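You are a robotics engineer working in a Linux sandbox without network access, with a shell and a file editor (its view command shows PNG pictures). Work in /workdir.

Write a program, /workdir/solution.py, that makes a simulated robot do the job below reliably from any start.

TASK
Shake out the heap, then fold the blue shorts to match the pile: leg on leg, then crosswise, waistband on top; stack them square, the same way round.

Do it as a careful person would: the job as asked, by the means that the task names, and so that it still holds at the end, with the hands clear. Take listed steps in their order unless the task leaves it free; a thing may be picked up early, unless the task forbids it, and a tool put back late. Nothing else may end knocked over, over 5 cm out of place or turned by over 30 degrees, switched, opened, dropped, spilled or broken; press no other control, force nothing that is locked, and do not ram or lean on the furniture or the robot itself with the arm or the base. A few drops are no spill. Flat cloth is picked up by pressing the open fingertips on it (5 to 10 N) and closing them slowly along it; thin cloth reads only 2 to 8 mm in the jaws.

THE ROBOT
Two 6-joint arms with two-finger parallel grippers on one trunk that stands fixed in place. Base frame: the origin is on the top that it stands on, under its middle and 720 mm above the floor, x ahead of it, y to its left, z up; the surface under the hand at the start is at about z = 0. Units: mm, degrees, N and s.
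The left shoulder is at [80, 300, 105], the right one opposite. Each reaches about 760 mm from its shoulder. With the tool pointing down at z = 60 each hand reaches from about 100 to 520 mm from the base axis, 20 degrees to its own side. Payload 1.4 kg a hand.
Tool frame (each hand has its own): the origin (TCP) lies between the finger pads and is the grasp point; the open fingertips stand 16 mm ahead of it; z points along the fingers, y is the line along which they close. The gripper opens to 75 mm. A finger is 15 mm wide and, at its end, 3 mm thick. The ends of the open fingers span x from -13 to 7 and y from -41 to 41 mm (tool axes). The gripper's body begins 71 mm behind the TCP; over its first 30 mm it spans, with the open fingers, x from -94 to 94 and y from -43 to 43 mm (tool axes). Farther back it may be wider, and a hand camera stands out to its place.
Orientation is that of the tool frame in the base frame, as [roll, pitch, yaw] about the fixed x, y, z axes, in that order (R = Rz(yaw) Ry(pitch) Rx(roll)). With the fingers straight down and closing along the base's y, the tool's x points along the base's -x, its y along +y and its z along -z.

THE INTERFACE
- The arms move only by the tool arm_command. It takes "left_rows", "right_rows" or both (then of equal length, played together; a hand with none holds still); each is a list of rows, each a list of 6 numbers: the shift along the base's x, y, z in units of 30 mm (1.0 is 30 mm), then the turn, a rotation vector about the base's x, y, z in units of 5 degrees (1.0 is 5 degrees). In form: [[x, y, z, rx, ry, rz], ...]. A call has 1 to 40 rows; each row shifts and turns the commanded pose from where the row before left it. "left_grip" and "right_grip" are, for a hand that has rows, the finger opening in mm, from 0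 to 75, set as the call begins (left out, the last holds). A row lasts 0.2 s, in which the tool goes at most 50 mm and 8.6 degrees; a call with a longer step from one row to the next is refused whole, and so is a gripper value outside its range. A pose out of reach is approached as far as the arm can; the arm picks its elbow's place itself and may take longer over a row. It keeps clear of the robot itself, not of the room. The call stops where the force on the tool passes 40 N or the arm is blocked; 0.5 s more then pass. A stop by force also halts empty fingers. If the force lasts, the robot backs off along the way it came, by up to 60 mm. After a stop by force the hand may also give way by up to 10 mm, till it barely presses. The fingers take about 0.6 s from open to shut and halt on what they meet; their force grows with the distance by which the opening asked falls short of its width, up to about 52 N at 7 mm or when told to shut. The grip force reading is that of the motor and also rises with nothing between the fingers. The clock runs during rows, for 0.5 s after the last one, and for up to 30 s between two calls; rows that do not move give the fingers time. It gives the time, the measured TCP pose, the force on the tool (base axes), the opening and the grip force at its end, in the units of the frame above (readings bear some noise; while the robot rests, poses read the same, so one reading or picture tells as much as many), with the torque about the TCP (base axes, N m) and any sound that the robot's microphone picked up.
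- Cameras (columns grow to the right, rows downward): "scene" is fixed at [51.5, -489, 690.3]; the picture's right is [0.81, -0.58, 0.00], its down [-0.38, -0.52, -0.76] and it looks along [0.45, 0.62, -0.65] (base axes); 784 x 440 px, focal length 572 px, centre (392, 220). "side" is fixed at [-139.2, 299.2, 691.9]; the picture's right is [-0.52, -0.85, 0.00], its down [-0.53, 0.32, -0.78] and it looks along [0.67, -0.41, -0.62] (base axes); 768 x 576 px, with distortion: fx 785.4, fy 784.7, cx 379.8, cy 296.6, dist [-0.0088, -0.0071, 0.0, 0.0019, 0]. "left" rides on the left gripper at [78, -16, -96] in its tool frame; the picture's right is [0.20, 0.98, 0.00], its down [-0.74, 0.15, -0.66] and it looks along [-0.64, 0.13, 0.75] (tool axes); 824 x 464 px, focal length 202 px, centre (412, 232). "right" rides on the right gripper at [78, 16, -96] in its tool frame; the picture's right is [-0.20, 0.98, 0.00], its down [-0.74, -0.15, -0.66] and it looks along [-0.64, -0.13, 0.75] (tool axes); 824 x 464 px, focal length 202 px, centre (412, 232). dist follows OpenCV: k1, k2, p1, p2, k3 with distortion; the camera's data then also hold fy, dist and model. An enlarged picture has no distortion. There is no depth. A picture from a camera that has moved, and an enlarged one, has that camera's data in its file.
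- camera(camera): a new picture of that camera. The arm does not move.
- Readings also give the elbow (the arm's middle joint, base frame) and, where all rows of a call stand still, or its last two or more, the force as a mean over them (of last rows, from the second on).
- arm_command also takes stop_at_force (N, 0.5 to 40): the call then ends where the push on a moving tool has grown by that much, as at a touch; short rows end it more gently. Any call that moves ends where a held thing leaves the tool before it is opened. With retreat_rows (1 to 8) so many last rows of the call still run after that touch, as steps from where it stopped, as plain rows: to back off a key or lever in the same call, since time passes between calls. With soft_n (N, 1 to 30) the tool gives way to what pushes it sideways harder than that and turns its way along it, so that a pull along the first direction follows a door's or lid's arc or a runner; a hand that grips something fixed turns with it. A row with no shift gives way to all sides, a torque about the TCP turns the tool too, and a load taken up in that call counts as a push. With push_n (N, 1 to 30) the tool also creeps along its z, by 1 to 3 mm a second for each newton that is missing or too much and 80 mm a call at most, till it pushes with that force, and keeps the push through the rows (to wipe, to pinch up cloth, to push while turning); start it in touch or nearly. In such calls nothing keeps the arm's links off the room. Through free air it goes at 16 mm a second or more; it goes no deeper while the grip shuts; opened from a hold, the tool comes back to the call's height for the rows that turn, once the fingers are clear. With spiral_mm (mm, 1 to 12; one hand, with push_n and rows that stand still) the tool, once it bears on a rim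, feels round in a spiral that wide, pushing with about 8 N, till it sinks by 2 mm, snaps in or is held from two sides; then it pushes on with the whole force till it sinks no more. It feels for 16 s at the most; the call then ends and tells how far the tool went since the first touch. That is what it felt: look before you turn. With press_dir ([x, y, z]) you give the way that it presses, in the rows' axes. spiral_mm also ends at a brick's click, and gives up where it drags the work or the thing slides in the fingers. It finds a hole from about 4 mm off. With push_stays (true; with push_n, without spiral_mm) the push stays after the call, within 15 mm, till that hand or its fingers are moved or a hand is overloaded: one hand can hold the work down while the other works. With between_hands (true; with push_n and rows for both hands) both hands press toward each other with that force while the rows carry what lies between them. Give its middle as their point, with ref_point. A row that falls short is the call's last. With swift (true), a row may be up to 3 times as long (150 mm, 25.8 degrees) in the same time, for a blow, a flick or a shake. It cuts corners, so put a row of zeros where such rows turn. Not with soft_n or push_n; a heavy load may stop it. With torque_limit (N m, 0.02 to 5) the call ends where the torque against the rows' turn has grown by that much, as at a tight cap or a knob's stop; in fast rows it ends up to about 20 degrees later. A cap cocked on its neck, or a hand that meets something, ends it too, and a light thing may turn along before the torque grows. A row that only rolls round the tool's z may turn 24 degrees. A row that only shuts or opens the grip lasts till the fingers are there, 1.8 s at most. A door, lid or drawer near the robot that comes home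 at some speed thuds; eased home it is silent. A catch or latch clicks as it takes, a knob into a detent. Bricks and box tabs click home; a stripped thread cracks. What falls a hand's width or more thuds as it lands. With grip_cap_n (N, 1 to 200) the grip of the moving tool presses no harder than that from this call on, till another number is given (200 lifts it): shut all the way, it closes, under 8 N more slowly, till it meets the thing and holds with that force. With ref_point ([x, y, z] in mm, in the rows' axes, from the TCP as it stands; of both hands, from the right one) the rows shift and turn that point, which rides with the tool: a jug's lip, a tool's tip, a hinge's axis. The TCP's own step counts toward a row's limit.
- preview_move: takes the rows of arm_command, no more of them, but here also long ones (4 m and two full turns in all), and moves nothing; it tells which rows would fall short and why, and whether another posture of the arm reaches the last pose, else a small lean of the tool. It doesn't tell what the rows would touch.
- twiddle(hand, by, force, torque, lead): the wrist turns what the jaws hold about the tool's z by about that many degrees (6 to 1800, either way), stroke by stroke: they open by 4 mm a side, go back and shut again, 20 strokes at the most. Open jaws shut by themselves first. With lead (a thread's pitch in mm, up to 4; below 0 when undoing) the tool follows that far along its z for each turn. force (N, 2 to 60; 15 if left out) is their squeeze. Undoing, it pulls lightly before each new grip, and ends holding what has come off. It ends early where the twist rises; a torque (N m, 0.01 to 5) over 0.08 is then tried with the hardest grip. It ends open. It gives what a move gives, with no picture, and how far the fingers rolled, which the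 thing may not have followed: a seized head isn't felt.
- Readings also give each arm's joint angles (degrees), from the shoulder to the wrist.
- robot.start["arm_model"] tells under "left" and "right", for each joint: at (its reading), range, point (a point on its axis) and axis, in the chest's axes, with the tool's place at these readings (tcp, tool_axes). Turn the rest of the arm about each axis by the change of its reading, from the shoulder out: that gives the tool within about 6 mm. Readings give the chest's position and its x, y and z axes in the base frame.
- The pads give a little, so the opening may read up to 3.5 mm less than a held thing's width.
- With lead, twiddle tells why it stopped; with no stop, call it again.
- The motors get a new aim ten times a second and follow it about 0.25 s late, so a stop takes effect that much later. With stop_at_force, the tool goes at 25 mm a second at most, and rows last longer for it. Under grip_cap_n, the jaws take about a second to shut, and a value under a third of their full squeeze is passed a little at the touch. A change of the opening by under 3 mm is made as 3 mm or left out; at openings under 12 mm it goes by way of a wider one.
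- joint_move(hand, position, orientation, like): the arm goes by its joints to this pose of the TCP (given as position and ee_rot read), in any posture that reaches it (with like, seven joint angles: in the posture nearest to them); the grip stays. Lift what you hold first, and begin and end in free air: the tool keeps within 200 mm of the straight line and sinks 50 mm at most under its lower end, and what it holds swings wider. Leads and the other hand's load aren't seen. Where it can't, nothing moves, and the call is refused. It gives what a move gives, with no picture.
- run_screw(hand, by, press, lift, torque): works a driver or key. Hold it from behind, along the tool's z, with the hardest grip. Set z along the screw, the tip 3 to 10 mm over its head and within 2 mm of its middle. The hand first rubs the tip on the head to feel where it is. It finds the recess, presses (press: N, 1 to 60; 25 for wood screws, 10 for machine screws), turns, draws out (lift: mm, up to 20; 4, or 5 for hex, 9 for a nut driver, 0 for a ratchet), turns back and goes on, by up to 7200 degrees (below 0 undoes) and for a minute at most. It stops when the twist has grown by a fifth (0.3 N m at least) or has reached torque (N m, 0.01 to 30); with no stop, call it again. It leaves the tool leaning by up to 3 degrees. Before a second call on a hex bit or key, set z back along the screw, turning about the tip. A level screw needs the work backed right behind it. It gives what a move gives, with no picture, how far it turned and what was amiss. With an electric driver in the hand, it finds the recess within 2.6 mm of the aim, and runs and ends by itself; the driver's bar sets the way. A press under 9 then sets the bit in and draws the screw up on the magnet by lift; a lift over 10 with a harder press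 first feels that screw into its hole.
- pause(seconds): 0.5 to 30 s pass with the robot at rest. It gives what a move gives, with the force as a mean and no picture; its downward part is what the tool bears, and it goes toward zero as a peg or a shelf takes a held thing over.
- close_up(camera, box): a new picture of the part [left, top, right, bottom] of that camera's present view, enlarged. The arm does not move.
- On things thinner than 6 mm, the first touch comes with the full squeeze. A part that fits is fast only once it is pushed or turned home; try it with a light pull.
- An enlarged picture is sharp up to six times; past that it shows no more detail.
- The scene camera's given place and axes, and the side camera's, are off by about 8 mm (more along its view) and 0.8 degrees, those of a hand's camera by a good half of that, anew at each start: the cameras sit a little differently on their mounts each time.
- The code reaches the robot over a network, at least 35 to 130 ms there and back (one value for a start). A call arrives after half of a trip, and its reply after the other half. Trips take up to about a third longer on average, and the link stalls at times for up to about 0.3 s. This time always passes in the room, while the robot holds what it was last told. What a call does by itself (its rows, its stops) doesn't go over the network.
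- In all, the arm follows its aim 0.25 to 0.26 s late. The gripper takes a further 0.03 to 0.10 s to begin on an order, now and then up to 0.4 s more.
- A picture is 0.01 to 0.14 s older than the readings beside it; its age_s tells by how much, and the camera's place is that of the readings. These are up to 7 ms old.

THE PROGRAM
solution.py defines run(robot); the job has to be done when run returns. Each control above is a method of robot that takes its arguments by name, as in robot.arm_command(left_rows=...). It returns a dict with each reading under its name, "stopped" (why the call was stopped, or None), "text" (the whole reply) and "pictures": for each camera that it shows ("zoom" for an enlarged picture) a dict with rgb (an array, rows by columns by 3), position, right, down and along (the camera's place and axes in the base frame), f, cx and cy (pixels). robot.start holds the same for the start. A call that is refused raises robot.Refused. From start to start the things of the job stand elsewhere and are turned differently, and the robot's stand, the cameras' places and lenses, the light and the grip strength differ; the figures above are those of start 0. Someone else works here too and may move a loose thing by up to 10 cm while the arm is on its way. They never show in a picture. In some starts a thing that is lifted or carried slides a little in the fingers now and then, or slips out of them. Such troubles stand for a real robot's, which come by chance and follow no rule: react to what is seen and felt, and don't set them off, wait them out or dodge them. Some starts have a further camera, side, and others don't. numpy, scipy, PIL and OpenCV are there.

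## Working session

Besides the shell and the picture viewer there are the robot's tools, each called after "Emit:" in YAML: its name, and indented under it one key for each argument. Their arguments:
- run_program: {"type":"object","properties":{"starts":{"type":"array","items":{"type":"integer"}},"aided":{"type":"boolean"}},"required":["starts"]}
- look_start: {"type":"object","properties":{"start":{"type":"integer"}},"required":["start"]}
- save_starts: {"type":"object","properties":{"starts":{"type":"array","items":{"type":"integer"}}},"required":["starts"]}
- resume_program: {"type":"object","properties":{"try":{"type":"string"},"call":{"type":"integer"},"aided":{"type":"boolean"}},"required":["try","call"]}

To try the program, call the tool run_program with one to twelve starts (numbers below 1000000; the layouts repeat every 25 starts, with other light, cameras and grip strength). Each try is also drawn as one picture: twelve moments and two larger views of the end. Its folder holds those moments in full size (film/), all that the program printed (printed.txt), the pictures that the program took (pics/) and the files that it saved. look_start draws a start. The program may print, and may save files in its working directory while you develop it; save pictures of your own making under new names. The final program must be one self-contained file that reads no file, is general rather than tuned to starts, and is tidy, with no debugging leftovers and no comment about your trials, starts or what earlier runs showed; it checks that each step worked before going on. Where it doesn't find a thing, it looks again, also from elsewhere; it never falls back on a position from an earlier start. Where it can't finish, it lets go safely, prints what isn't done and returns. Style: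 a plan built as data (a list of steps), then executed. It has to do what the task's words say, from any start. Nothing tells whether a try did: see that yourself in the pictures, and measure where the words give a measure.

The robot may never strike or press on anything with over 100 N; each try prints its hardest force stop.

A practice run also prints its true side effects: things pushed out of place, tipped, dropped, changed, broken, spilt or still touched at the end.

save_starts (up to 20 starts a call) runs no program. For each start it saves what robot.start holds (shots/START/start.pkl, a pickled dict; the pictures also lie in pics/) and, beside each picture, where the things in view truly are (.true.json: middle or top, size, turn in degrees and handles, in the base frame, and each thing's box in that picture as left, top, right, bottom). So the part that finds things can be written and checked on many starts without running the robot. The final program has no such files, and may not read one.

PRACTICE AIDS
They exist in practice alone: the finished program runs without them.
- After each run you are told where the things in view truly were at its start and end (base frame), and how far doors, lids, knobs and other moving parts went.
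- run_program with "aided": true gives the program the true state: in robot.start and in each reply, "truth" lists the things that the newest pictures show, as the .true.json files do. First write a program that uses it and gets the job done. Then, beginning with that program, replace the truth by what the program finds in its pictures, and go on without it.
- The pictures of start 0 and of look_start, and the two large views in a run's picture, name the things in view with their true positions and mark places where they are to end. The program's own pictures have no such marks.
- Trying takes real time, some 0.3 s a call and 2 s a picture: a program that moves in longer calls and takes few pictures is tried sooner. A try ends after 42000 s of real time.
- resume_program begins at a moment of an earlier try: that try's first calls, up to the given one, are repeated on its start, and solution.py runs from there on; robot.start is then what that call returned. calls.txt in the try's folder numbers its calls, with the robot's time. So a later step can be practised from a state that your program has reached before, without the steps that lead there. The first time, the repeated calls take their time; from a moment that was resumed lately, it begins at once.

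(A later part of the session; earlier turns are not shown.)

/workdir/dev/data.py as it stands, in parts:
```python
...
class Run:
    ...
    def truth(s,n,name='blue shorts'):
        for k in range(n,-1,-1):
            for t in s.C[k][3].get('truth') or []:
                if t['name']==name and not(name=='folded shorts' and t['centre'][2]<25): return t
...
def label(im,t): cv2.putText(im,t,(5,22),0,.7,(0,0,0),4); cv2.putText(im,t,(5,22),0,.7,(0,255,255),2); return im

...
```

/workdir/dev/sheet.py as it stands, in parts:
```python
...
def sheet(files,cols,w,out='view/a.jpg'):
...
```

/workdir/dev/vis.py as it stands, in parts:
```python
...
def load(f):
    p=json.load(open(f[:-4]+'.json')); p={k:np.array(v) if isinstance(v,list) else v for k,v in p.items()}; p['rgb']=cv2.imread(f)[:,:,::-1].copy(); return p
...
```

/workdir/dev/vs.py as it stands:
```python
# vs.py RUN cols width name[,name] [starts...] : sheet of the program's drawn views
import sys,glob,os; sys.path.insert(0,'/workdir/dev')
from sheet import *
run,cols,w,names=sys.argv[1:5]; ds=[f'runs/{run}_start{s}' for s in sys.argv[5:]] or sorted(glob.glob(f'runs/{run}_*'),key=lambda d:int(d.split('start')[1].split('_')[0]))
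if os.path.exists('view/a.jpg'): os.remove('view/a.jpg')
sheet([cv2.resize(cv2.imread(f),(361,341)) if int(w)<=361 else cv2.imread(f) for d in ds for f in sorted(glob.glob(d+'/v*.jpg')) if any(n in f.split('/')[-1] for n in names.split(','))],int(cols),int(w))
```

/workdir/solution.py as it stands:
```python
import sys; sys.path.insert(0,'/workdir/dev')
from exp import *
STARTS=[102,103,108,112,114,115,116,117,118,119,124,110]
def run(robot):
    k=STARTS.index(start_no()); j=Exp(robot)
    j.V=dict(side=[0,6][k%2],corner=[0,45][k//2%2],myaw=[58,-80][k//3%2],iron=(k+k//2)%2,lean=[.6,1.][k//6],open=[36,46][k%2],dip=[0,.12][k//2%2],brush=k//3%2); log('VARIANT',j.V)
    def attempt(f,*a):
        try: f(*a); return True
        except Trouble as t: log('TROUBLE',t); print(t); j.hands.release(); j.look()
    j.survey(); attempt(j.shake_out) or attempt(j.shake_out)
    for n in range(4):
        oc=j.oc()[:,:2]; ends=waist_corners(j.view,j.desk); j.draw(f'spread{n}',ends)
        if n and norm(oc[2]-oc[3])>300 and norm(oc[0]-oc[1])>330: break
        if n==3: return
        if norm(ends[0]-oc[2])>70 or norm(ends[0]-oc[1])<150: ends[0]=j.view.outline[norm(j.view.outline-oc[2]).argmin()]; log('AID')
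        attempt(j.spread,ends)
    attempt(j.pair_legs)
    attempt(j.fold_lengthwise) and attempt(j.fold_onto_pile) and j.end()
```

View /workdir/view/a.jpg

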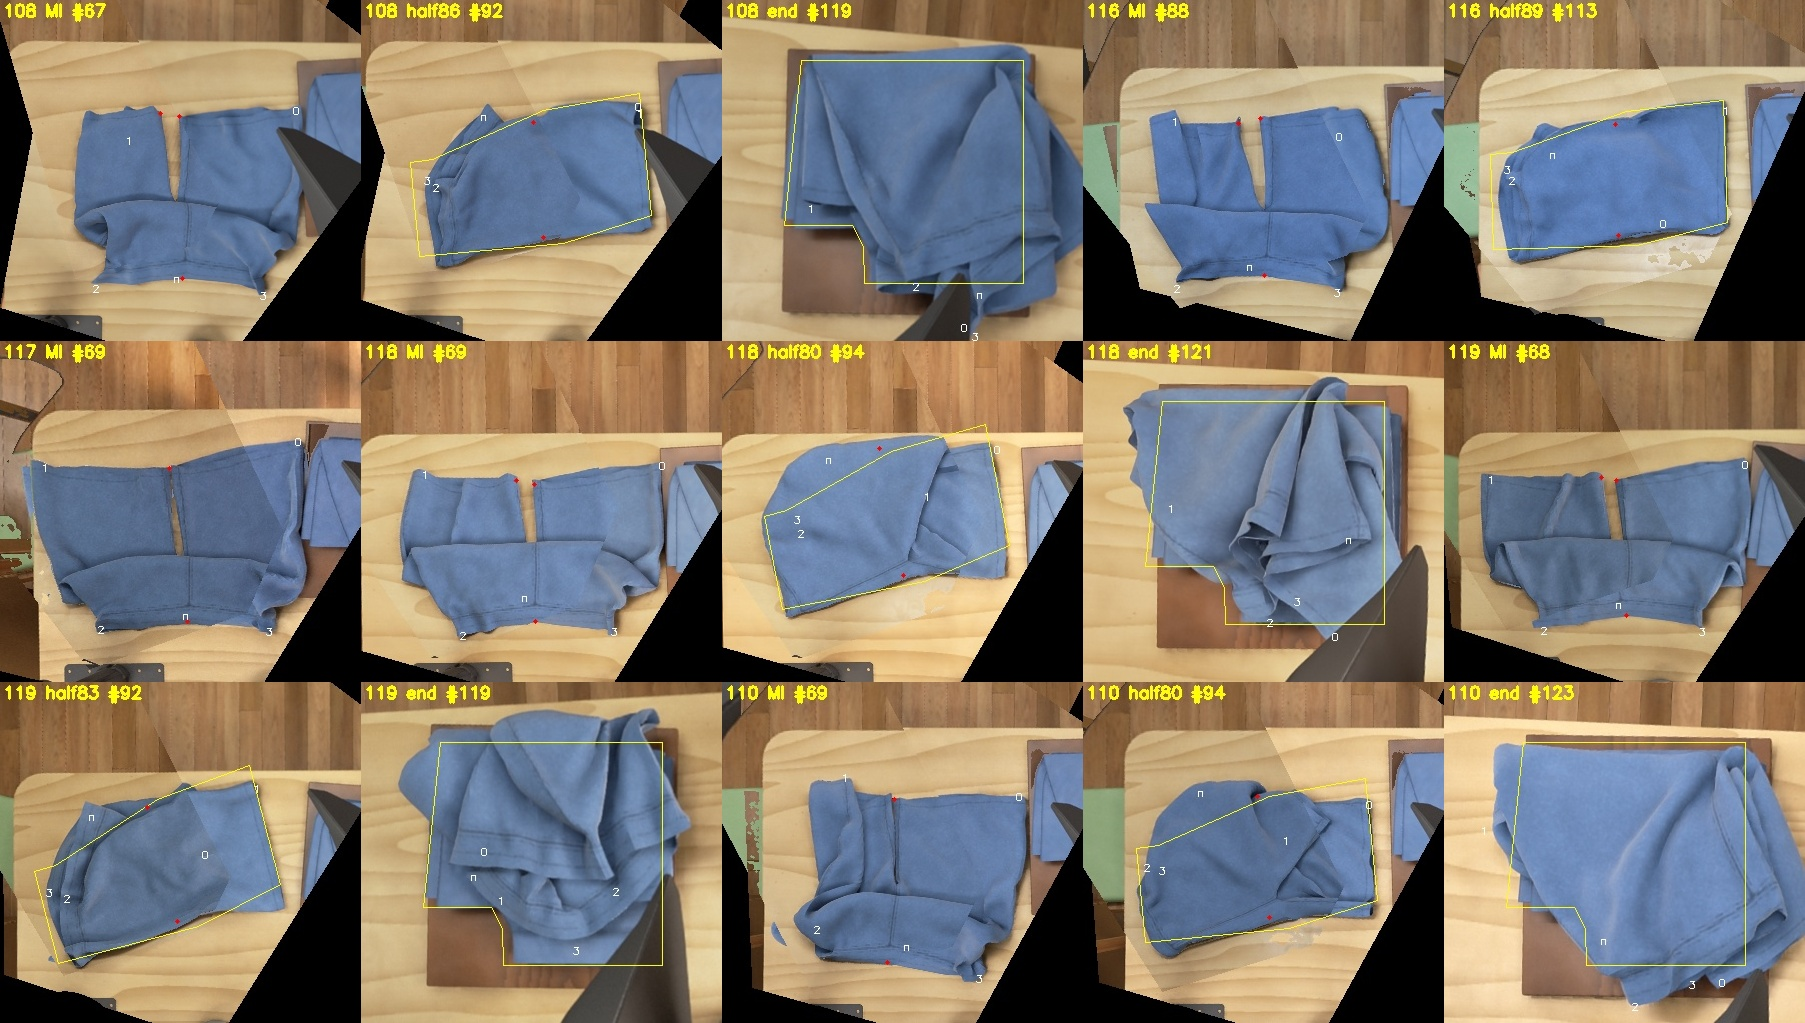

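```bash
cd /workdir && which gcc cc g++ clang tcc rustc go as ld; python3 -c "import numba" ; pip list 2>/dev/null | head -30; for s in 108 116 117 118 119 110; do echo "== $s"; awk '/^I /{f=1} f' runs/014_start$s/log.txt | grep -E -A3 '^(pressed|shut)' | grep -E '^(pressed|shut|#.* L\[)' | sed -E 's/real=[0-9]+ cpu=[0-9.]+//; s/array//g; s/\{.(left|right)_grip[^}]*\}//' | cut -c1-170; done
```

```text
== 108
pressed {0: ([-2. ,  6.4,  1. ]), 1: ([-2.3,  1.2,  7.3])}
#76 t=113.0  1  L[200.  42.  16.] F[ 2.  2. 10.] w3.0 R[492.  63.  21.] F[-3. -2. 10.] w3.6 
shut {0: ([10.2, -6.6,  0.6]), 1: ([-0.4, -2.1,  7.4])}
#79 t=114.3  3  L[204.  46.  48.] F[ 0. -0. -1.] w3.0 R[492.  64.  29.] F[-1. -1. -1.] w3.3 
pressed {0: ([-3. ,  5.4,  3.4]), 1: ([-3.9, -5.3,  7. ])}
#101 t=152.3  1  L[476.  57.  20.] F[-1. -0.  8.] w2.3 R[263.  25.  22.] F[-0. -1.  7.] w2.3 
shut {0: ([-8.7,  4.7,  4.4]), 1: ([ 1.2, -1.3,  7.8])}
#104 t=153.7  3  L[476.  59.  35.] F[-0. -1. -1.] w2.0 R[264.  24.  43.] F[-0. -1. -0.] w2.3 
== 116
pressed {0: ([ 1.7, -1.4,  2.7])}
#76 t=111.2  1  L[478. 232.  18.] F[ 2. -2. 10.] w2.0 R[ 292. -430.  275.] F[ 1. -0.  2.] w74.9 
shut {0: ([2.6, 1.7, 1.8])}
#78 t=112.3  2  L[477. 233.  23.] F[ 3. -0. -0.] w2.0 R[ 292. -430.  275.] F[ 1. -1.  1.] w74.9 
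#79 t=113.5  3  L[482. 205.  31.] F[-3.  1. -0.] w2.0 R[ 292. -430.  275.] F[ 0. -0.  2.] w74.9 
pressed {0: ([0.1, 3.1, 2.2]), 1: ([-3.6,  4.7,  1.4])}
#97 t=137.5  1  L[207. 161.  18.] F[ 1.  0. 10.] w3.9 R[478. 183.  14.] F[-1. -1.  9.] w2.3 
shut {0: ([15.9, -7. ,  1.9]), 1: ([-1.7,  3.7,  2.1])}
#100 t=139.2  4  L[211. 166.  51.] F[-1.  1. -1.] w3.1 R[475. 183.  24.] F[ 2.  1. -1.] w2.3 
pressed {0: ([-3.8,  3.3,  4.1]), 1: ([-6.7, -9.1,  0.4])}
#122 t=173.4  1  L[481. 179.  22.] F[-0.  1.  2.] w2.0 R[252. 160.  12.] F[-1. -3.  9.] w1.6 
shut {0: ([-2.3,  1.3,  5.9]), 1: ([-9.2, -3.5, -0.3])}
#125 t=174.9  3  L[481. 180.  45.] F[-0. -1. -0.] w2.0 R[254. 163.  46.] F[ 0.  2. -0.] w1.6 
== 117
pressed {0: ([-0.7,  4.5,  5.8]), 1: ([ 1.4,  2.1, 11.7])}
#78 t=117.4  1  L[201. 148.  21.] F[ 1.  2. 12.] w0.8 R[477. 176.  23.] F[-1. -1. 10.] w2.7 
shut {0: ([11.6, -4.5,  5. ]), 1: ([ 4.4,  1.1, 11.4])}
#81 t=119.7  5  L[196. 150.  50.] F[ 0.  1. -1.] w0.0 R[475. 176.  29.] F[ 1.  0. -0.] w2.4 
== 118
pressed {0: ([-0.8,  6.5,  4.6]), 1: ([-5.6, -0.6,  6.9])}
#78 t=104.4  1  L[197. 156.  20.] F[ 1.  1. 17.] w2.3 R[440. 153.  17.] F[-3. -3.  9.] w2.0 
shut {0: ([11.1, -4.2,  4.4]), 1: ([-3.5, -4.9,  4.8])}
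#81 t=105.9  4  L[198. 160.  48.] F[ 0.  1. -1.] w2.3 R[439. 152.  28.] F[-0.  1. -0.] w2.0 
pressed {0: ([-2.5,  2.1,  4.9]), 1: ([-2.5, -2. ,  4.9])}
#103 t=139.7  1  L[514. 194.  19.] F[-2. -0. 14.] w2.3 R[277. 135.  19.] F[-1. -2. 11.] w2.0 
shut {0: ([-6.5,  0.7,  3.8]), 1: ([1.8, 0.3, 4.7])}
#106 t=141.0  3  L[513. 195.  38.] F[ 0.  0. -0.] w2.3 R[278. 134.  32.] F[-1. -0. -0.] w2.0 
== 119
pressed {0: ([-4.6, 10. , -1.2]), 1: ([-3.5, -3.7, -0.1])}
#76 t=108.7  1  L[188.  78.  14.] F[-1.  2. 11.] w2.4 R[438.  83.  14.] F[-0.  1. 11.] w1.9 
shut {0: ([ 0. ,  4.7, -1.1]), 1: ([-2.6, -3.4, -0.6])}
#79 t=110.1  3  L[189.  78.  49.] F[ 0. -0. -1.] w2.4 R[436.  85.  35.] F[2. 3. 0.] w1.9 
pressed {0: ([-3.4,  1.7,  3.8]), 1: ([-0.4, -4.7,  0.7])}
#101 t=147.3  1  L[466. 132.  18.] F[-0. -1.  8.] w3.4 R[250.  64.  16.] F[ 1. -2.  8.] w2.4 
shut {0: ([-7.4, -0.8,  3.3]), 1: ([ 3.8, -3.9, -0.5])}
#104 t=148.7  3  L[462. 134.  38.] F[-0.  1. -0.] w3.4 R[251.  62.  39.] F[ 0.  0. -0.] w2.4 
== 110
pressed {0: ([-1.9,  0. ,  3.4]), 1: ([-4.4, -0.5,  5.9])}
#78 t=117.7  1  L[193. 149.  19.] F[ 0.  1. 14.] w2.9 R[484. 111.  19.] F[ 0.  0. 12.] w5.2 
shut {0: ([6.4, 0.1, 3.2]), 1: ([-2.7,  0.7,  6. ])}
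#81 t=119.3  3  L[195. 150.  50.] F[-0. -0. -1.] w2.6 R[482. 110.  27.] F[ 2.  1. -0.] w4.1 
pressed {0: ([1.8, 0.5, 3.9]), 1: ([-10.5, -10.7,   6.5])}
#103 t=154.0  1  L[507. 138.  18.] F[-0.  0. 11.] w2.3 R[257. 102.  19.] F[-1. -1.  9.] w2.0 
shut {0: ([-5.8, -0.3,  3.4]), 1: ([-8.6, -8.3,  5.2])}
#106 t=155.6  3  L[503. 138.  34.] F[-0. -0. -1.] w2.3 R[256. 102.  40.] F[ 2.  1. -1.] w2.0 which: no gcc in (/usr/local/sbin:/usr/local/bin:/usr/sbin:/usr/bin:/sbin:/bin)
which: no cc in (/usr/local/sbin:/usr/local/bin:/usr/sbin:/usr/bin:/sbin:/bin)
which: no g++ in (/usr/local/sbin:/usr/local/bin:/usr/sbin:/usr/bin:/sbin:/bin)
which: no clang in (/usr/local/sbin:/usr/local/bin:/usr/sbin:/usr/bin:/sbin:/bin)
which: no tcc in (/usr/local/sbin:/usr/local/bin:/usr/sbin:/usr/bin:/sbin:/bin)
which: no rustc in (/usr/local/sbin:/usr/local/bin:/usr/sbin:/usr/bin:/sbin:/bin)
which: no go in (/usr/local/sbin:/usr/local/bin:/usr/sbin:/usr/bin:/sbin:/bin)
which: no as in (/usr/local/sbin:/usr/local/bin:/usr/sbin:/usr/bin:/sbin:/bin)
which: no ld in (/usr/local/sbin:/usr/local/bin:/usr/sbin:/usr/bin:/sbin:/bin)
Traceback (most recent call last):
  File "<string>", line 1, in <module>
    import numba
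ModuleNotFoundError: No module named 'numba'
```

```bash
cd /workdir && for r in 003 004 005 006 007 008 009 010 011 012; do d=$(ls -d runs/${r}_* | head -1); echo "=== $r $(ls -d runs/${r}_* | wc -l) starts; $(wc -l < $d/solution.py) lines; $(ls $d | grep -E 'jpg' | tr '\n' ' ' | cut -c1-200)"; done
```

```text
=== 003 1 starts; 27 lines; 
=== 004 3 starts; 21 lines; 
=== 005 2 starts; 19 lines; 
=== 006 12 starts; 33 lines; 
=== 007 1 starts; 21 lines; 
=== 008 1 starts; 21 lines; 
=== 009 3 starts; 30 lines; 
=== 010 12 starts; 48 lines; 
=== 011 12 starts; 55 lines; v00_heap.jpg v01_trail.jpg v02_spread.jpg v03_half88.jpg v04_end.jpg 
=== 012 12 starts; 53 lines; v00_heap.jpg v01_trail_G1_130_bad77.jpg v02_trail_G1_-50_bad281.jpg v03_trail_G1_90_bad143.jpg v04_trail_G1_130_bad166.jpg v05_spread0.jpg 
```

```bash
cd /workdir && cat dev/sheet.py; cat > dev/pv.py <<'E'
# pv.py RUN cols width start:call,call ... : crops of hand pictures near the fingers
import sys; sys.path.insert(0,'/workdir/dev')
from data import *; from sheet import *
run,cols,w=sys.argv[1:4]; ims=[]
for a in sys.argv[4:]:
    s,ns=a.split(':'); R=Run(run,int(s))
    for n in ns.split(','):
        full=n.endswith('f'); n=int(n.rstrip('f')); im=load(R.C[n][4])['rgb'][...,::-1]
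        im=im if full else im[120:320,262:562]
        ims.append(label(cv2.resize(np.ascontiguousarray(im),(450,300),interpolation=cv2.INTER_CUBIC),f"{s} #{n} {R.C[n][2]['camera'][0]}"))
sheet(ims,int(cols),int(w))
E
python3 dev/pv.py 014 6 310 108:70,77,71,78,82f,83f 116:91,98,92,99,103f,104f 117:72,79,73,80 118:72,79,73,80,84f,85f 2>&1 | tail -3; for s in 108 116 117 118 119 110; do echo $s $(awk '/^I /{f=1} f' runs/014_start$s/log.txt | grep ' camera ' | awk '{printf "%s%s ",$1,substr($6,1,1)}'); done
```

```text
import sys,glob,cv2,numpy as np,os
def sheet(files,cols,w,out='view/a.jpg'):
    ims=[]
    for f in files:
        im=cv2.imread(f) if isinstance(f,str) else f
        h=int(w*.6) if len({(cv2.imread(g) if isinstance(g,str) else g).shape for g in files[:6]})>1 else int(w*im.shape[0]/im.shape[1]) if not ims else ims[0].shape[0]
        s=min(w/im.shape[1],h/im.shape[0]); r=cv2.resize(im,None,fx=s,fy=s,interpolation=cv2.INTER_AREA)[:h,:w]; c=np.zeros((h,w,3),np.uint8); c[:r.shape[0],:r.shape[1]]=r
        if isinstance(f,str): cv2.putText(c,(f.split('/')[1].split('_')[-1][5:]+' ' if f.startswith('runs') else '')+os.path.basename(f)[:-4],(3,15),0,.5,(0,0,255),2)
        ims.append(c)
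    while len(ims)%cols: ims.append(ims[0]*0)
    cv2.imwrite(out,np.vstack([np.hstack(ims[i:i+cols]) for i in range(0,len(ims),cols)]))
if __name__=='__main__': sheet(sys.argv[3:],int(sys.argv[1]),int(sys.argv[2]))
108 #70l #71r #77l #78r #82l #83r #89l #90r #95l #96r #102l #103r #106l #107r #111l #112r #117l #118r #120s
116 #71l #77l #85l #86r #91l #92r #98l #99r #103l #104r #110l #111r #116l #117r #123l #124r #131l #132r
117 #72l #73r #79l #80r #86l #87r
118 #72l #73r #79l #80r #84l #85r #91l #92r #97l #98r #104l #105r #108l #109r #113l #114r #119l #120r #122s
119 #71l #72r #77l #78r #82l #83r #89l #90r #95l #96r #102l #103r #106l #107r #111l #112r #117l #118r #120s
110 #72l #73r #79l #80r #84l #85r #91l #92r #97l #98r #104l #105r #110l #111r #115l #116r #121l #122r #124s
```

View /workdir/view/a.jpg

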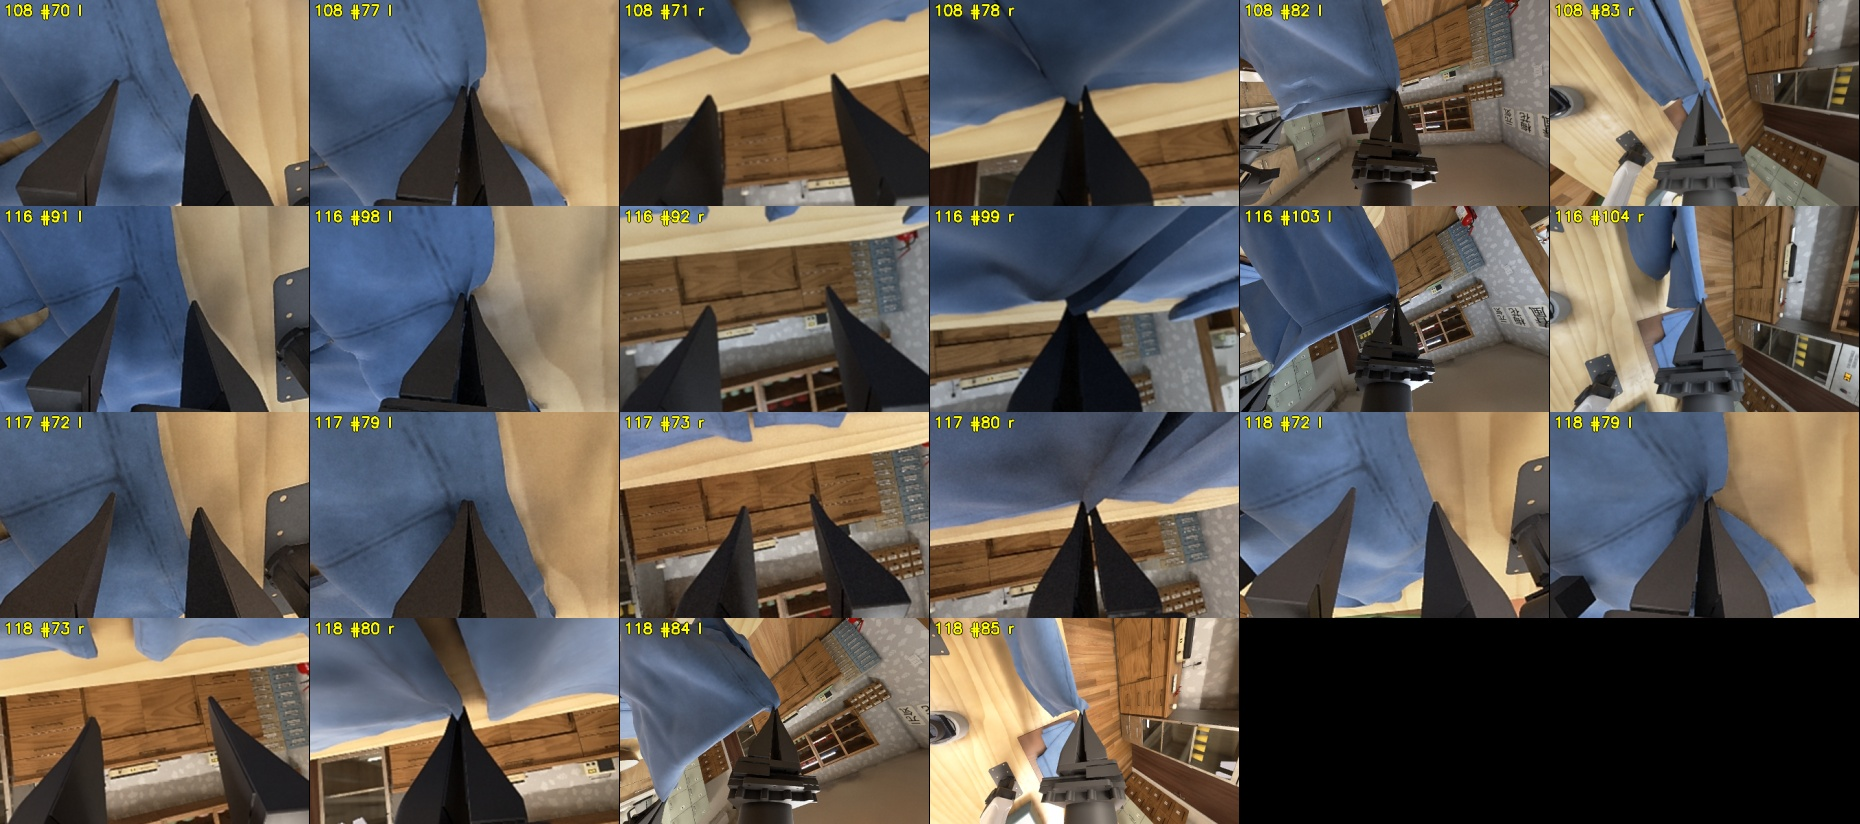

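```bash
cd /workdir && for r in 007 008 009; do d=$(ls -d runs/${r}_* | head -1); echo "=== $d"; cat $d/solution.py | cut -c1-260; done; d=$(ls -d runs/011_* | head -1); tail -32 $d/solution.py | cut -c1-260
```

```text
=== runs/007_start10
import sys,os; sys.path.insert(0,'/workdir/dev')
from rig import *
def run(robot):
    r=Rig(robot); D=[]; rng=np.random.default_rng(0)
    def rec(tag): D.append((tag,{k:v for k,v in r.last.items() if k!='pictures'},dict(r.cmd))); pickle.dump(D,open('D.pkl','wb'))
    for h in HANDS:
        g=r.kin[h].fk([0,0,75,80,0,0]); r.last=robot.joint_move(hand=h,position=list(g[0]),orientation=list(Rot.from_matrix(g[1]).as_euler('xyz',degrees=True))); r.cmd[h]=g; log('jm',r.last['time_s'])
    for i in range(8):
        r.joints({h:np.array([0,0,75,60,0,0])+rng.uniform(-1,1,6)*[15,15,15,20,40,70] for h in HANDS},mm=110,deg=20,swift=True); rec('move')
        r.hold(HANDS,3); rec('hold')
    r.hold(HANDS,15); rec('hold')
    r.joints({'right':[-10,-11,80,60,-65,-10]})
    for P in ([150,60],[130,-100],[40,-170]):
        h='left'; R=r.auto(h,P+[60])[1]; G=lambda z:(np.array(P+[z],float),R)
        r.goto({h:r.auto(h,P+[200])}); r.line({h:G(40)}); rec('above'); r.shot(h)
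        for z in (25,15,5,-5,-15):
            r.play({h:[G(z)]*3}); rec('press')
        r.shot(h)
        r.hold([h],1,grip=0); rec('shut'); r.shot(h)
        r.line({h:G(40)}); r.hold([h],3); rec('up'); r.shot(h); r.hold([h],1,grip=75)
    r.line({h:G(16)}); r.hold([h],3,push_n=6); rec('pushn'); r.line({h:G(60)}); r.hold([h],3); rec('up')
=== runs/008_start23
import sys,os; sys.path.insert(0,'/workdir/dev')
from rig import *
def run(robot):
    r=Rig(robot); D=[]; rng=np.random.default_rng(0)
    def rec(tag): D.append((tag,{k:v for k,v in r.last.items() if k!='pictures'},dict(r.cmd))); pickle.dump(D,open('D.pkl','wb'))
    for h in HANDS:
        g=r.kin[h].fk([0,0,75,80,0,0]); r.last=robot.joint_move(hand=h,position=list(g[0]),orientation=list(Rot.from_matrix(g[1]).as_euler('xyz',degrees=True))); r.cmd[h]=g; log('jm',r.last['time_s'])
    for i in range(8):
        r.joints({h:np.array([0,0,75,60,0,0])+rng.uniform(-1,1,6)*[15,15,15,20,40,70] for h in HANDS},mm=110,deg=20,swift=True); rec('move')
        r.hold(HANDS,3); rec('hold')
    r.hold(HANDS,15); rec('hold')
    r.joints({'right':[-10,-11,80,60,-65,-10]})
    for P in ([150,60],[130,-100],[40,-170]):
        h='left'; R=r.auto(h,P+[60])[1]; G=lambda z:(np.array(P+[z],float),R)
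        r.goto({h:r.auto(h,P+[200])}); r.line({h:G(40)}); rec('above'); r.shot(h)
        for z in (25,15,5,-5,-15):
            r.play({h:[G(z)]*3}); rec('press')
        r.shot(h)
        r.hold([h],1,grip=0); rec('shut'); r.shot(h)
        r.line({h:G(40)}); r.hold([h],3); rec('up'); r.shot(h); r.hold([h],1,grip=75)
    r.line({h:G(16)}); r.hold([h],3,push_n=6); rec('pushn'); r.line({h:G(60)}); r.hold([h],3); rec('up')
=== runs/009_start0
import sys,os; sys.path.insert(0,'/workdir/dev')
from rig import *
def run(robot):
    r=Rig(robot); D=[]; s=int(os.getcwd().split('start')[-1]); rng=np.random.default_rng(s)
    for h in HANDS:
        g=r.kin[h].fk([0,0,75,80,0,0]); r.last=robot.joint_move(hand=h,position=list(g[0]),orientation=list(Rot.from_matrix(g[1]).as_euler('xyz',degrees=True))); r.cmd[h]=g
    def prev(paths):
        n=max(map(len,paths.values())); a={}
        if n>40: return
        paths={h:list(p)+[p[-1]]*(n-len(p)) for h,p in paths.items()}
        for h,P in paths.items():
            P=[r.cmd[h]]+P; a[h+'_rows']=[[float(v) for v in np.r_[(b[0]-c[0])/30,rotvec(c[1],b[1])/5]] for c,b in zip(P,P[1:])]
        try: t=robot.preview_move(**a)['text']
        except robot.Refused as e: t='refused '+str(e)
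        D.append((paths,t))
    if s==0:
        for x in range(-40,240,30):
            for y in range(-250,200,50):
                h='left'; g=r.auto(h,[x,y,60]); u=r.auto(h,[300,y,120])
                if g is None or u is None: continue
                P=r.jpath(h,r.kin[h].ik(*u),150,25); P+=r.jpath(h,r.kin[h].ik(*g),40,25,start=u); P+=[(np.array([x,y,z]),g[1]) for z in (40,20,10,0,-10,-20,-40)]
                prev({h:P})
    else:
        for i in range(220):
            c=np.array([rng.uniform(100,520),rng.uniform(-220,220),rng.choice([40,40,100,300,500])]); paths={}
            for h in HANDS:
                g=r.auto(h,c+rng.normal(0,1,3)*[110,90,8],rng.uniform(-100,100),None,rng.choice([0,0,20,40]))
                if g is not None: paths[h]=r.jpath(h,r.kin[h].ik(*g),20,25)
            if len(paths)==2: prev(paths)
    pickle.dump(D,open('D.pkl','wb'))
        z=450-(xI-255); back=(z-80)/2; way+=[[xI-265,280],[255,z],[255+back,z-back],[175,14]]
    h.carry([h.both(np.array([x,yI,z]),span,84 if x<200 else 90) for x,z in way],45); t=a.tips()[:,:2]; waist=Frame(t.mean(0),heading(t[0]-t[1])-90); h.release()
    def features(v):
        line=waist.local(v.outline); M=waist.place([np.median(line[(abs(line[:,1])<30)&(line[:,0]<70),0]),0]); return M,inner_hem_corners(v,waist)
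    v=e.look(); M,(Il,Ir)=features(v); e.draw(v,'spread',[M,waist.place(Il),waist.place(Ir)]); log('I',Il,Ir); ax=along(waist.angle)
    if pull:
        h.pinch(v,{0:Pinch(M+22*ax,waist.angle,50,-90)}); d=xI-170; h.carry([{0:replace(a.aim(0),point=np.array([170,yI,np.interp(d,[240,300,400],[300,250,150])]))}])
        v=e.look(0,[1]); Il,Ir=inner_hem_corners(v,waist); e.draw(v,'pulled',[waist.place(Il),waist.place(Ir)]); log('I',Il,Ir)
        if norm(Il-Ir)>40:
            h.pinch(v,{1:Pinch(waist.place(Ir+[-16,-12]),waist.angle+20,45)}); h.carry([{1:replace(a.aim(1),point=at(waist.place(Il+[-16,-8]),15))}]); h.held={1}; h.release(); h.held={0}
            v=e.look(0,[1]); Ir=Il; e.draw(v,'paired',[waist.place(Il)])
        h.pinch(v,{1:Pinch(waist.place((Il+Ir)/2+[-22,0]),waist.angle,75,-90)})
    else:
        if norm(Il-Ir)>40:
            h.pinch(v,{0:Pinch(waist.place(Il+[-16,12]),waist.angle-20,45)}); h.carry([{0:replace(a.aim(0),point=at(waist.place(Ir+[-16,8]),15))}]); h.release()
            v=e.look(); M,I2=features(v); Il=Ir; e.draw(v,'paired',[M,*waist.place(I2)])
        h.pinch(v,{0:Pinch(M+22*ax,waist.angle,50,-90),1:Pinch(waist.place((Il+Ir)/2+[-22,0]),waist.angle,75,-90)})
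    t=a.tips(); m=t.mean(0); ang=heading(t[0]-t[1])%360; span=min(norm(t[0]-t[1])+60,430); yM=y0+275
    top=h.both(np.array([390,yM,390]),440); h.carry([h.both(np.array([370,m[1],200]),span,ang-25),h.both(np.array([380,yM,330]),420,120),top],50); h.shake(top,2,(30,0,-60)); log('span',h.span()); span=min(440,h.span()+15)
    for c in('scene','left','right'): e.e.take(c)
    way=[[far+20,320],[far+20,130],[far-130,110]] if iron else [[far-30,300],[far-45,240],[far-200,90]]
    h.carry([h.both(np.array([x,yM,z]),span) for x,z in way+[[215,14]]],45); h.release()
    v=e.look(); f,iou=fit(v,HALVED); log('halved',f,iou); P=f.local(v.points); row=P[abs(P[:,0]-268)<10,1]; lo,hi=row.min(),row.max()
    ends=f.place([[268,hi-18],[268,lo+15]]); e.draw(v,f'half{iou*100:.0f}',ends,[f.place(HALVED)])
    op=[36,50][k//2%2]; h.pinch(v,{i:Pinch(ends[i],f.angle,op,90) for i in(0,1)}); span=hi-lo-33+8; L=268-op/2
    stop=lambda s,z:h.both(at(e.pile.place([s,10+span/2]),z),span,e.pile.angle+90)
    h.carry([h.both(at(ends.mean(0),330),span,f.angle+90),stop(-20,L+90)],50)
    for c in('scene','left','right'): e.e.take(c)
    h.carry([stop(-5,L+45),stop(L-45,95),stop(L,60)],30); a.settle((0,1),4,1)
    for c in('left','right'): e.e.take(c)
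    h.release(at(along(e.pile.angle)*15,60))
    pics=e.e.look(LOOKS[2],[1]); g=Grid(e.pile.place([136,145]),(255,270),1.5,e.pile.angle); v=View(g,[e.e.enlarged(pics[0],g.raised(50)[::20,::20].reshape(-1,3))],50); e.draw(v,'end',[],[e.pile.place(FOLDED)]); e.e.take('scene')
```

```bash
cd /workdir && ls runs/011_*/v*.jpg runs/012_*/v*{half,end}*.jpg 2>/dev/null| sed 's/runs\///' | grep -E 'half|end' | tr '\n' ' '; python3 dev/vs.py 011 6 300 spread,half,end
```

```text
011_start10/v03_half88.jpg 011_start10/v04_end.jpg 011_start11/v04_half77.jpg 011_start11/v05_end.jpg 011_start23/v05_half84.jpg 011_start23/v06_end.jpg 011_start33/v04_half62.jpg 011_start4/v04_half87.jpg 011_start4/v05_end.jpg 011_start6/v03_half73.jpg 011_start6/v04_end.jpg 011_start9/v04_half83.jpg 011_start9/v05_end.jpg 012_start10/v07_half78_i0.jpg 012_start10/v08_end.jpg 012_start11/v06_half79_i0.jpg 012_start21/v06_half70_i0.jpg 012_start21/v07_end.jpg 012_start23/v05_half89_i1.jpg 012_start23/v06_end.jpg 012_start4/v07_half80_i0.jpg 
```

View /workdir/view/a.jpg

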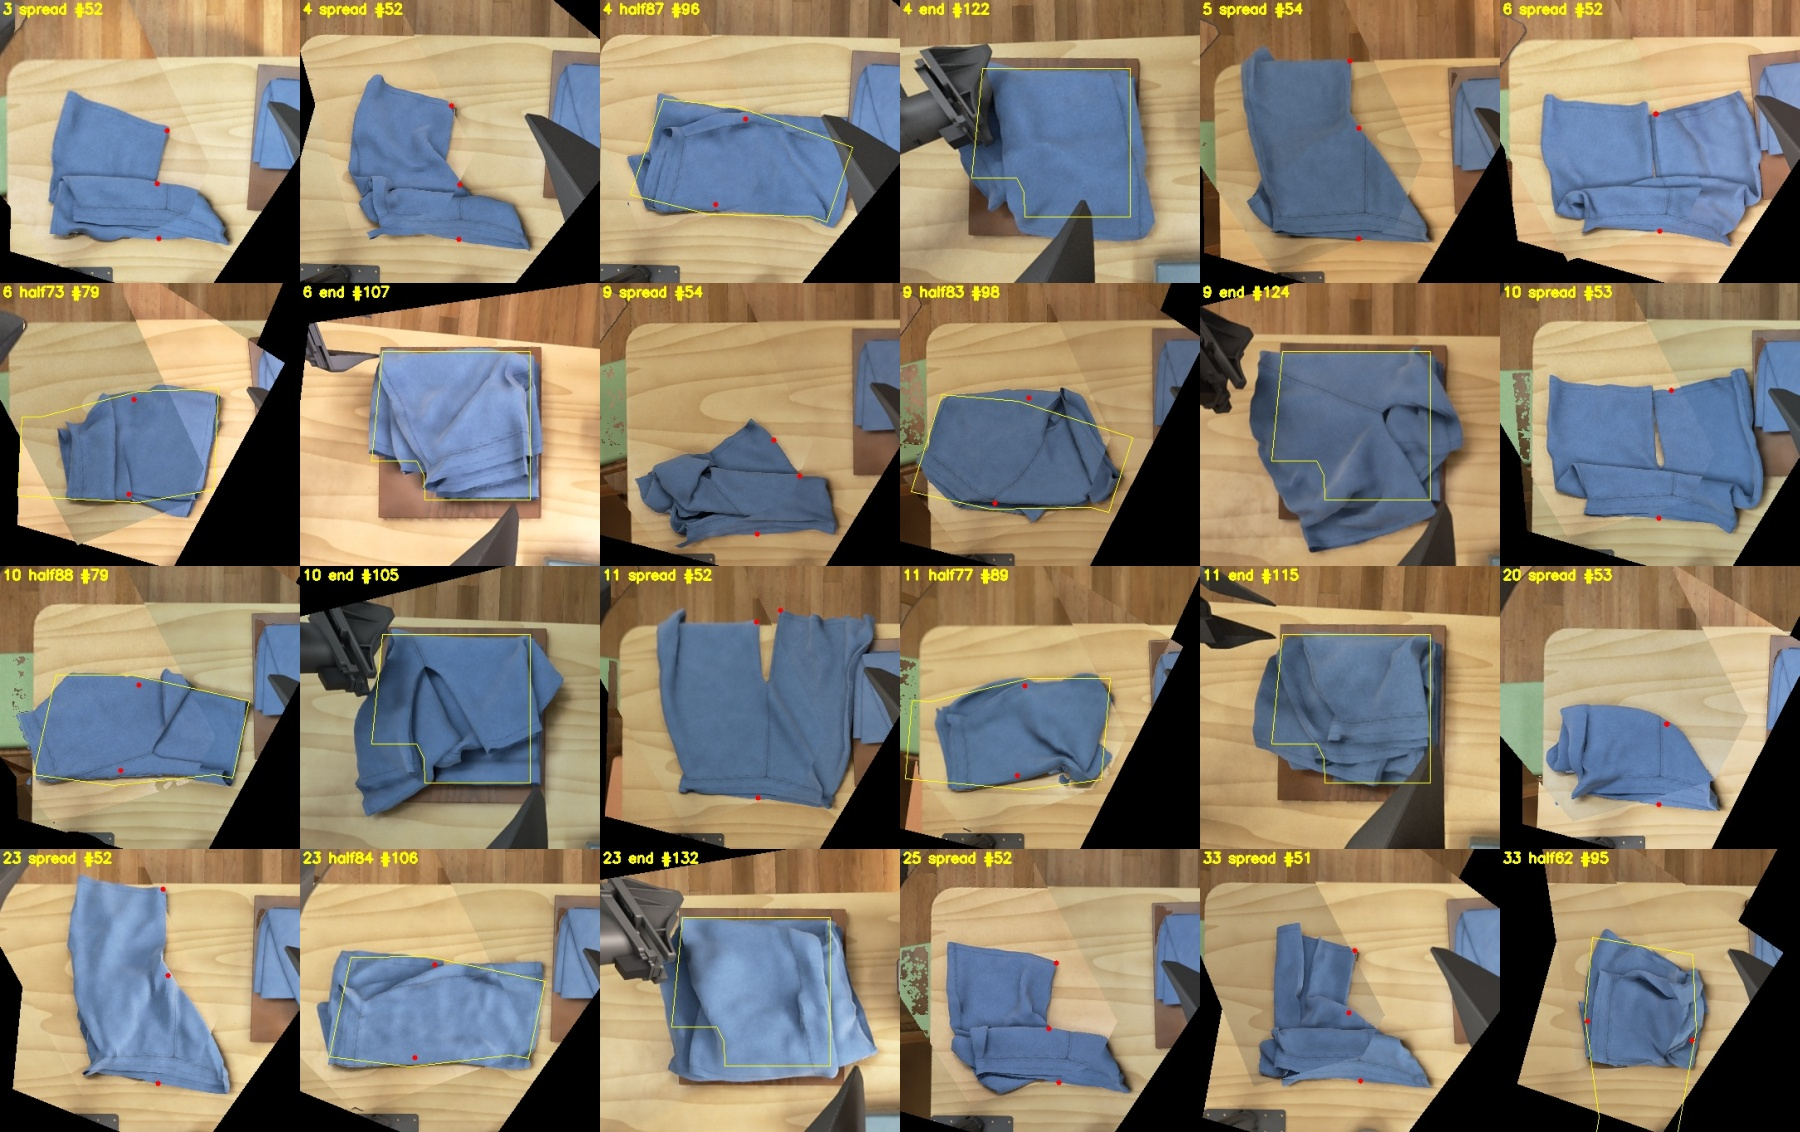

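```bash
cd /workdir && cat > /tmp/a.py <<'E'
import sys; sys.path.insert(0,'/workdir/dev')
from data import *
R=Run('014',108); print({k:v for k,v in R.truth(77).items()})
for s,a,b in((108,74,83),(116,95,104),(110,76,85)):
    R=Run('014',s)
    for n in range(a,b):
        r=R.C[n][3]; t=[t for t in r.get('truth') or [] if t['name']=='blue shorts']
        print(s,n,R.C[n][1],t and t[0].get('neck'),t and t[0]['top_z'],r.get('left_position'),r.get('left_grip_width'),r.get('left_wrist_force'),r.get('left_gripper_force'))
E
python3 /tmp/a.py
```

```text
{'name': 'blue shorts', 'centre': [323.0, 36.0, 12.0], 'corners': [[508.0, 204.0, 14.0], [146.0, 177.0, 1.0], [154.0, -136.0, 13.0], [539.0, -183.0, 4.0]], 'top_z': 66.0, 'own_corners': [[538.0, -168.0, 2.0], [461.0, 129.0, 1.0], [146.0, 177.0, 1.0], [153.0, -125.0, 2.0]], 'lies_open': 0.57, 'neck': [193.0, 36.0, 1.0]}
108 74 arm_command [183.0, 48.0, 4.0] 69.0 [189.5, 49.1, 38.9] 50.2 [0.2, 0.3, 0.0] 0.0
108 75 arm_command [184.0, 48.0, 2.0] 69.0 [188.0, 54.8, 16.4] 49.8 [-1.5, 2.3, 12.9] 0.1
108 76 arm_command [193.0, 36.0, 1.0] 66.0 [199.5, 42.3, 16.4] 3.0 [1.7, 1.5, 10.1] 23.1
108 77 camera [193.0, 36.0, 1.0] 66.0 None None None None
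108 78 camera [193.0, 36.0, 1.0] 66.0 None None None None
108 79 arm_command [195.0, 43.0, 26.0] 65.0 [204.2, 46.5, 47.6] 3.0 [0.3, -0.2, -0.9] 22.5
108 80 arm_command [444.0, 144.0, 123.0] 418.0 [375.6, 273.9, 395.8] 3.0 [0.1, -4.0, -3.2] 21.9
108 81 arm_command [403.0, 148.0, 118.0] 420.0 [375.5, 275.3, 398.9] 3.0 [-0.7, -4.1, -1.9] 22.3
108 82 camera [358.0, 147.0, 118.0] 420.0 None None None None
116 95 arm_command [208.0, 187.0, 12.0] 67.0 [193.6, 169.0, 39.4] 49.9 [0.0, 0.4, 0.9] 0.0
116 96 arm_command [209.0, 187.0, 7.0] 67.0 [192.6, 171.1, 18.3] 49.9 [-0.9, 2.3, 11.5] 0.1
116 97 arm_command [218.0, 183.0, 7.0] 67.0 [207.2, 161.4, 17.5] 3.9 [1.3, 0.4, 9.9] 10.4
116 98 camera [218.0, 183.0, 7.0] 67.0 None None None None
116 99 camera [218.0, 183.0, 7.0] 67.0 None None None None
116 100 arm_command [216.0, 186.0, 12.0] 66.0 [210.7, 166.4, 50.9] 3.1 [-1.4, 0.7, -1.2] 7.2
116 101 arm_command [401.0, 254.0, 98.0] 407.0 [376.7, 390.0, 392.1] 3.5 [-1.7, -4.1, -2.9] 8.8
116 102 arm_command [389.0, 254.0, 89.0] 402.0 [378.1, 385.3, 389.1] 3.5 [0.5, -2.4, -1.5] 8.6
116 103 camera [364.0, 255.0, 91.0] 402.0 None None None None
110 76 arm_command [211.0, 113.0, 3.0] 63.0 [187.7, 148.7, 39.1] 49.9 [0.1, 0.2, 0.9] 0.0
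110 77 arm_command [210.0, 113.0, 2.0] 63.0 [185.5, 149.3, 19.4] 49.6 [-2.5, -0.2, 16.3] 0.1
110 78 arm_command [213.0, 113.0, 1.0] 63.0 [192.9, 149.2, 19.0] 2.9 [0.3, 0.8, 14.5] 52.1
110 79 camera [213.0, 113.0, 1.0] 63.0 None None None None
110 80 camera [213.0, 113.0, 1.0] 63.0 None None None None
110 81 arm_command [210.0, 114.0, 5.0] 62.0 [194.9, 149.7, 49.6] 2.6 [-0.5, -0.1, -1.1] 52.5
110 82 arm_command [397.0, 209.0, 85.0] 397.0 [380.1, 354.9, 392.8] 2.9 [0.0, -3.1, -3.5] 51.6
110 83 arm_command [373.0, 217.0, 80.0] 395.0 [377.6, 356.7, 391.9] 2.9 [-1.6, -1.9, -2.6] 51.7
110 84 camera [357.0, 216.0, 81.0] 395.0 None None None None
```

```bash
cd /workdir && cat > /tmp/a.py <<'E'
import sys; sys.path.insert(0,'/workdir/dev')
from data import *
for run in('012','013','014'):
  for d in sorted(glob.glob(f'runs/{run}_*')):
    s=int(d.split('start')[1]); R=Run(run,s); o=[]
    for n,c in R.C.items():
        if c[1]=='arm_command':
            for h in HANDS:
                if c[2].get(h+'_grip')==0:
                    nx=[R.C[k][3] for k in R.C if k>n and R.C[k][1]=='arm_command'][:1] or [c[3]]
                    o.append(f"{h[0]}{c[3][h+'_grip_width']}/{c[3][h+'_gripper_force']:.0f}>{nx[-1][h+'_grip_width']}/{nx[-1][h+'_gripper_force']:.0f}")
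                    kw={k:v for k,v in c[2].items() if 'rows' not in k and '_grip' not in k}
    print(run,s,kw,*o)
E
python3 /tmp/a.py | cut -c1-230
```

```text
012 1 {'grip_cap_n': 50} r2.2/51>2.2/51 l3.6/51>3.6/51
012 10 {'grip_cap_n': 50} r2.3/52>2.3/52 l2.0/52>2.0/52 l2.5/52>2.3/52 l3.2/11>2.3/7 r1.7/52>1.6/52 l2.0/52>2.0/52 r3.6/21>3.6/21
012 11 {'grip_cap_n': 50} r5.9/10>5.9/10 l4.2/12>4.0/12 l7.0/24>4.4/50 r2.7/50>2.7/50 l0.0/38>0.0/38 r4.2/50>4.0/50
012 20 {'grip_cap_n': 50} r2.7/49>2.4/49 l2.2/58>2.2/58
012 21 {'grip_cap_n': 50} r2.8/53>2.8/53 l4.4/12>4.0/10 l3.2/17>2.8/17 r4.0/11>3.6/9 l1.2/53>1.2/52 r3.6/53>3.6/53
012 23 {'grip_cap_n': 50} r2.9/46>2.9/47 l2.5/54>2.3/54 l4.2/50>4.0/50 r2.3/58>2.2/58 l3.1/59>3.1/57 r3.1/55>3.0/54
012 25 {'grip_cap_n': 50} r3.1/52>3.0/52 l2.5/12>2.5/12 l0.0/40>0.0/40 r1.9/52>1.8/52
012 4 {'grip_cap_n': 50} r4.2/54>4.1/53 l3.1/51>3.1/51 l3.1/59>2.9/59 l6.3/48>2.4/59 r0.9/14>0.9/15 l0.0/46>0.0/46 r4.2/50>4.2/50
012 5 {'grip_cap_n': 50} r3.1/13>3.1/13 l4.1/32>3.7/54
012 6 {'grip_cap_n': 50} r2.6/56>2.6/56 l5.2/54>4.9/54
012 7 {'grip_cap_n': 50} r6.2/11>5.5/5 l2.0/41>2.0/40 l0.0/42>0.0/41 r2.7/54>2.7/53
012 9 {'grip_cap_n': 50} r2.1/51>2.1/51 l3.0/50>2.8/50 l2.3/58>2.3/58
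013 1 {'grip_cap_n': 50} l4.2/19>4.0/18 l6.4/40>6.2/40 r8.0/36>4.0/51
013 10 {'grip_cap_n': 50} l4.2/17>3.9/16 r1.3/52>1.3/52 l4.0/52>3.9/52 r4.2/51>4.2/52 l4.0/53>3.9/52 r5.9/6>3.6/52 l6.5/22>5.1/52 r3.6/52>3.5/52
013 11 {'grip_cap_n': 50} l1.5/50>1.5/50 r4.6/16>4.4/16 l8.2/36>6.1/26 r6.8/41>5.3/34 l7.4/34>6.3/27 r5.1/50>5.1/50
013 20 {'grip_cap_n': 50} l9.2/47>2.4/58 l2.7/53>3.0/52 r2.2/58>2.2/58 l3.8/58>3.8/58 r7.6/47>5.7/54 l3.8/58>3.8/58 r5.4/55>5.1/55
013 21 {'grip_cap_n': 50} l2.8/21>2.4/22 l8.0/19>3.2/53 r3.6/15>3.2/13 l8.4/21>8.0/18 r4.0/53>4.0/53 l3.6/53>3.6/53 r5.2/37>4.8/35 l6.4/10>5.6/6 l0.0/41>0.0/41 r6.8/16>6.4/12
013 23 {'grip_cap_n': 50} l3.0/58>3.0/58 l0.0/45>0.0/44 r2.7/58>2.6/58
013 25 {'grip_cap_n': 50} l4.4/52>4.4/52 r3.9/17>3.3/14 l8.0/36>5.1/52 r6.2/12>3.6/52 l3.2/18>3.1/17 r8.7/33>8.2/31 l4.0/52>4.0/52 r3.2/41>3.1/40
013 4 {'grip_cap_n': 50} l0.0/26>0.0/26
013 5 {'grip_cap_n': 50} l3.1/11>3.1/11 r2.0/53>2.0/54 l7.8/12>4.4/54 r3.7/49>3.7/49 l1.7/54>1.7/54 r6.1/6>3.7/54
013 6 {'grip_cap_n': 50} l1.7/56>1.7/56 l3.2/56>3.2/55 r4.6/55>4.6/55 l6.4/48>5.2/40 r6.1/48>4.6/39 l4.3/56>4.1/55 r5.5/54>4.9/51 l3.8/51>3.8/50 l0.0/20>0.0/20 r2.3/56>2.0/56
013 7 {'grip_cap_n': 50} l8.2/54>5.5/37 r6.2/20>3.9/54 l8.2/13>3.9/54 r3.1/54>3.1/54 l7.8/18>5.9/6 r2.7/54>2.7/54 l3.1/21>3.1/22 l0.0/0>0.0/0 r22.6/2>22.6/2
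013 9 {'grip_cap_n': 50} l0.0/40>0.0/40
014 102 {'grip_cap_n': 50} l5.6/51>5.2/50 r3.1/58>3.1/58 l3.5/55>3.5/55 r3.1/56>2.8/55 l4.2/57>4.2/58 r2.8/58>2.8/58 l4.9/58>4.5/57 r2.8/58>2.8/58
014 103 {'grip_cap_n': 50} l5.0/52>4.2/52 r2.2/52>2.2/52 l7.3/33>6.2/28 r3.1/52>3.1/52 l7.3/30>7.0/28 r4.5/52>4.5/52 l7.0/34>6.7/33 r7.3/36>6.2/31
014 108 {'grip_cap_n': 50} l5.3/49>5.3/50 r4.6/8>3.0/50 l4.6/50>4.6/50 r4.3/15>3.6/10 l3.0/23>3.0/22 r3.6/42>3.3/42 l2.3/50>2.0/50 r2.3/50>2.3/50
014 110 {'grip_cap_n': 50} l4.6/52>4.6/52 r3.8/9>3.2/7 l4.6/14>3.5/8 r2.9/52>2.9/51 l2.9/52>2.6/52 r5.2/15>4.1/9 l2.3/52>2.3/52 r2.0/52>2.0/52
014 112 {'grip_cap_n': 50} l3.9/50>3.9/50 r4.4/12>3.5/8 l3.2/12>3.0/11 r3.7/50>3.5/50 l0.0/38>0.0/39 r7.1/25>3.2/50 l3.2/12>3.0/12 l7.6/33>6.0/25 r1.6/50>1.6/49
014 114 {'grip_cap_n': 50} l5.0/60>4.7/60 r2.5/60>2.5/60 l6.8/50>5.8/46 r3.6/60>2.9/58 l6.8/49>5.8/53 r4.0/60>4.0/60 l0.0/0>0.0/0 r4.7/55>4.7/54
014 115 {'grip_cap_n': 50} l4.4/56>4.4/56 r2.9/56>2.7/56 l5.7/52>5.5/51 r2.9/48>2.9/47 l6.3/44>5.9/51 r2.9/56>2.9/56 l7.3/47>6.7/48 r2.9/56>2.9/56
014 116 {'grip_cap_n': 50} l8.6/43>8.2/42 r2.3/55>2.3/55 l3.9/55>3.5/55 r3.5/15>3.1/13 l2.0/55>2.0/54 l3.9/10>3.1/7 r2.3/43>2.3/42 l2.0/54>2.0/55 r1.6/55>1.6/54
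014 117 {'grip_cap_n': 50} l4.3/51>4.3/51 r3.5/15>3.2/14 l6.8/27>6.2/24 r3.5/51>3.5/51 l0.8/0>0.0/39 r2.7/10>2.4/9
014 118 {'grip_cap_n': 50} l5.5/49>4.7/43 r2.3/57>2.3/57 l3.1/56>3.1/57 r2.7/57>2.7/57 l2.3/58>2.3/57 r2.0/57>2.0/57 l2.3/57>2.3/57 r2.0/57>2.0/57
014 119 {'grip_cap_n': 50} l5.4/50>5.3/50 r3.3/11>3.2/10 l2.9/50>2.9/50 r3.0/50>2.9/50 l2.4/47>2.4/47 r1.9/50>1.9/50 l3.4/50>3.4/50 r2.4/50>2.4/50
014 124 {'grip_cap_n': 50} l4.8/49>4.4/49 r3.3/56>3.3/56 l4.4/56>4.1/54 r4.1/56>3.7/56 l1.9/48>1.5/44 r0.4/33>0.4/34 l5.2/44>4.4/56 r3.0/56>3.0/56
```

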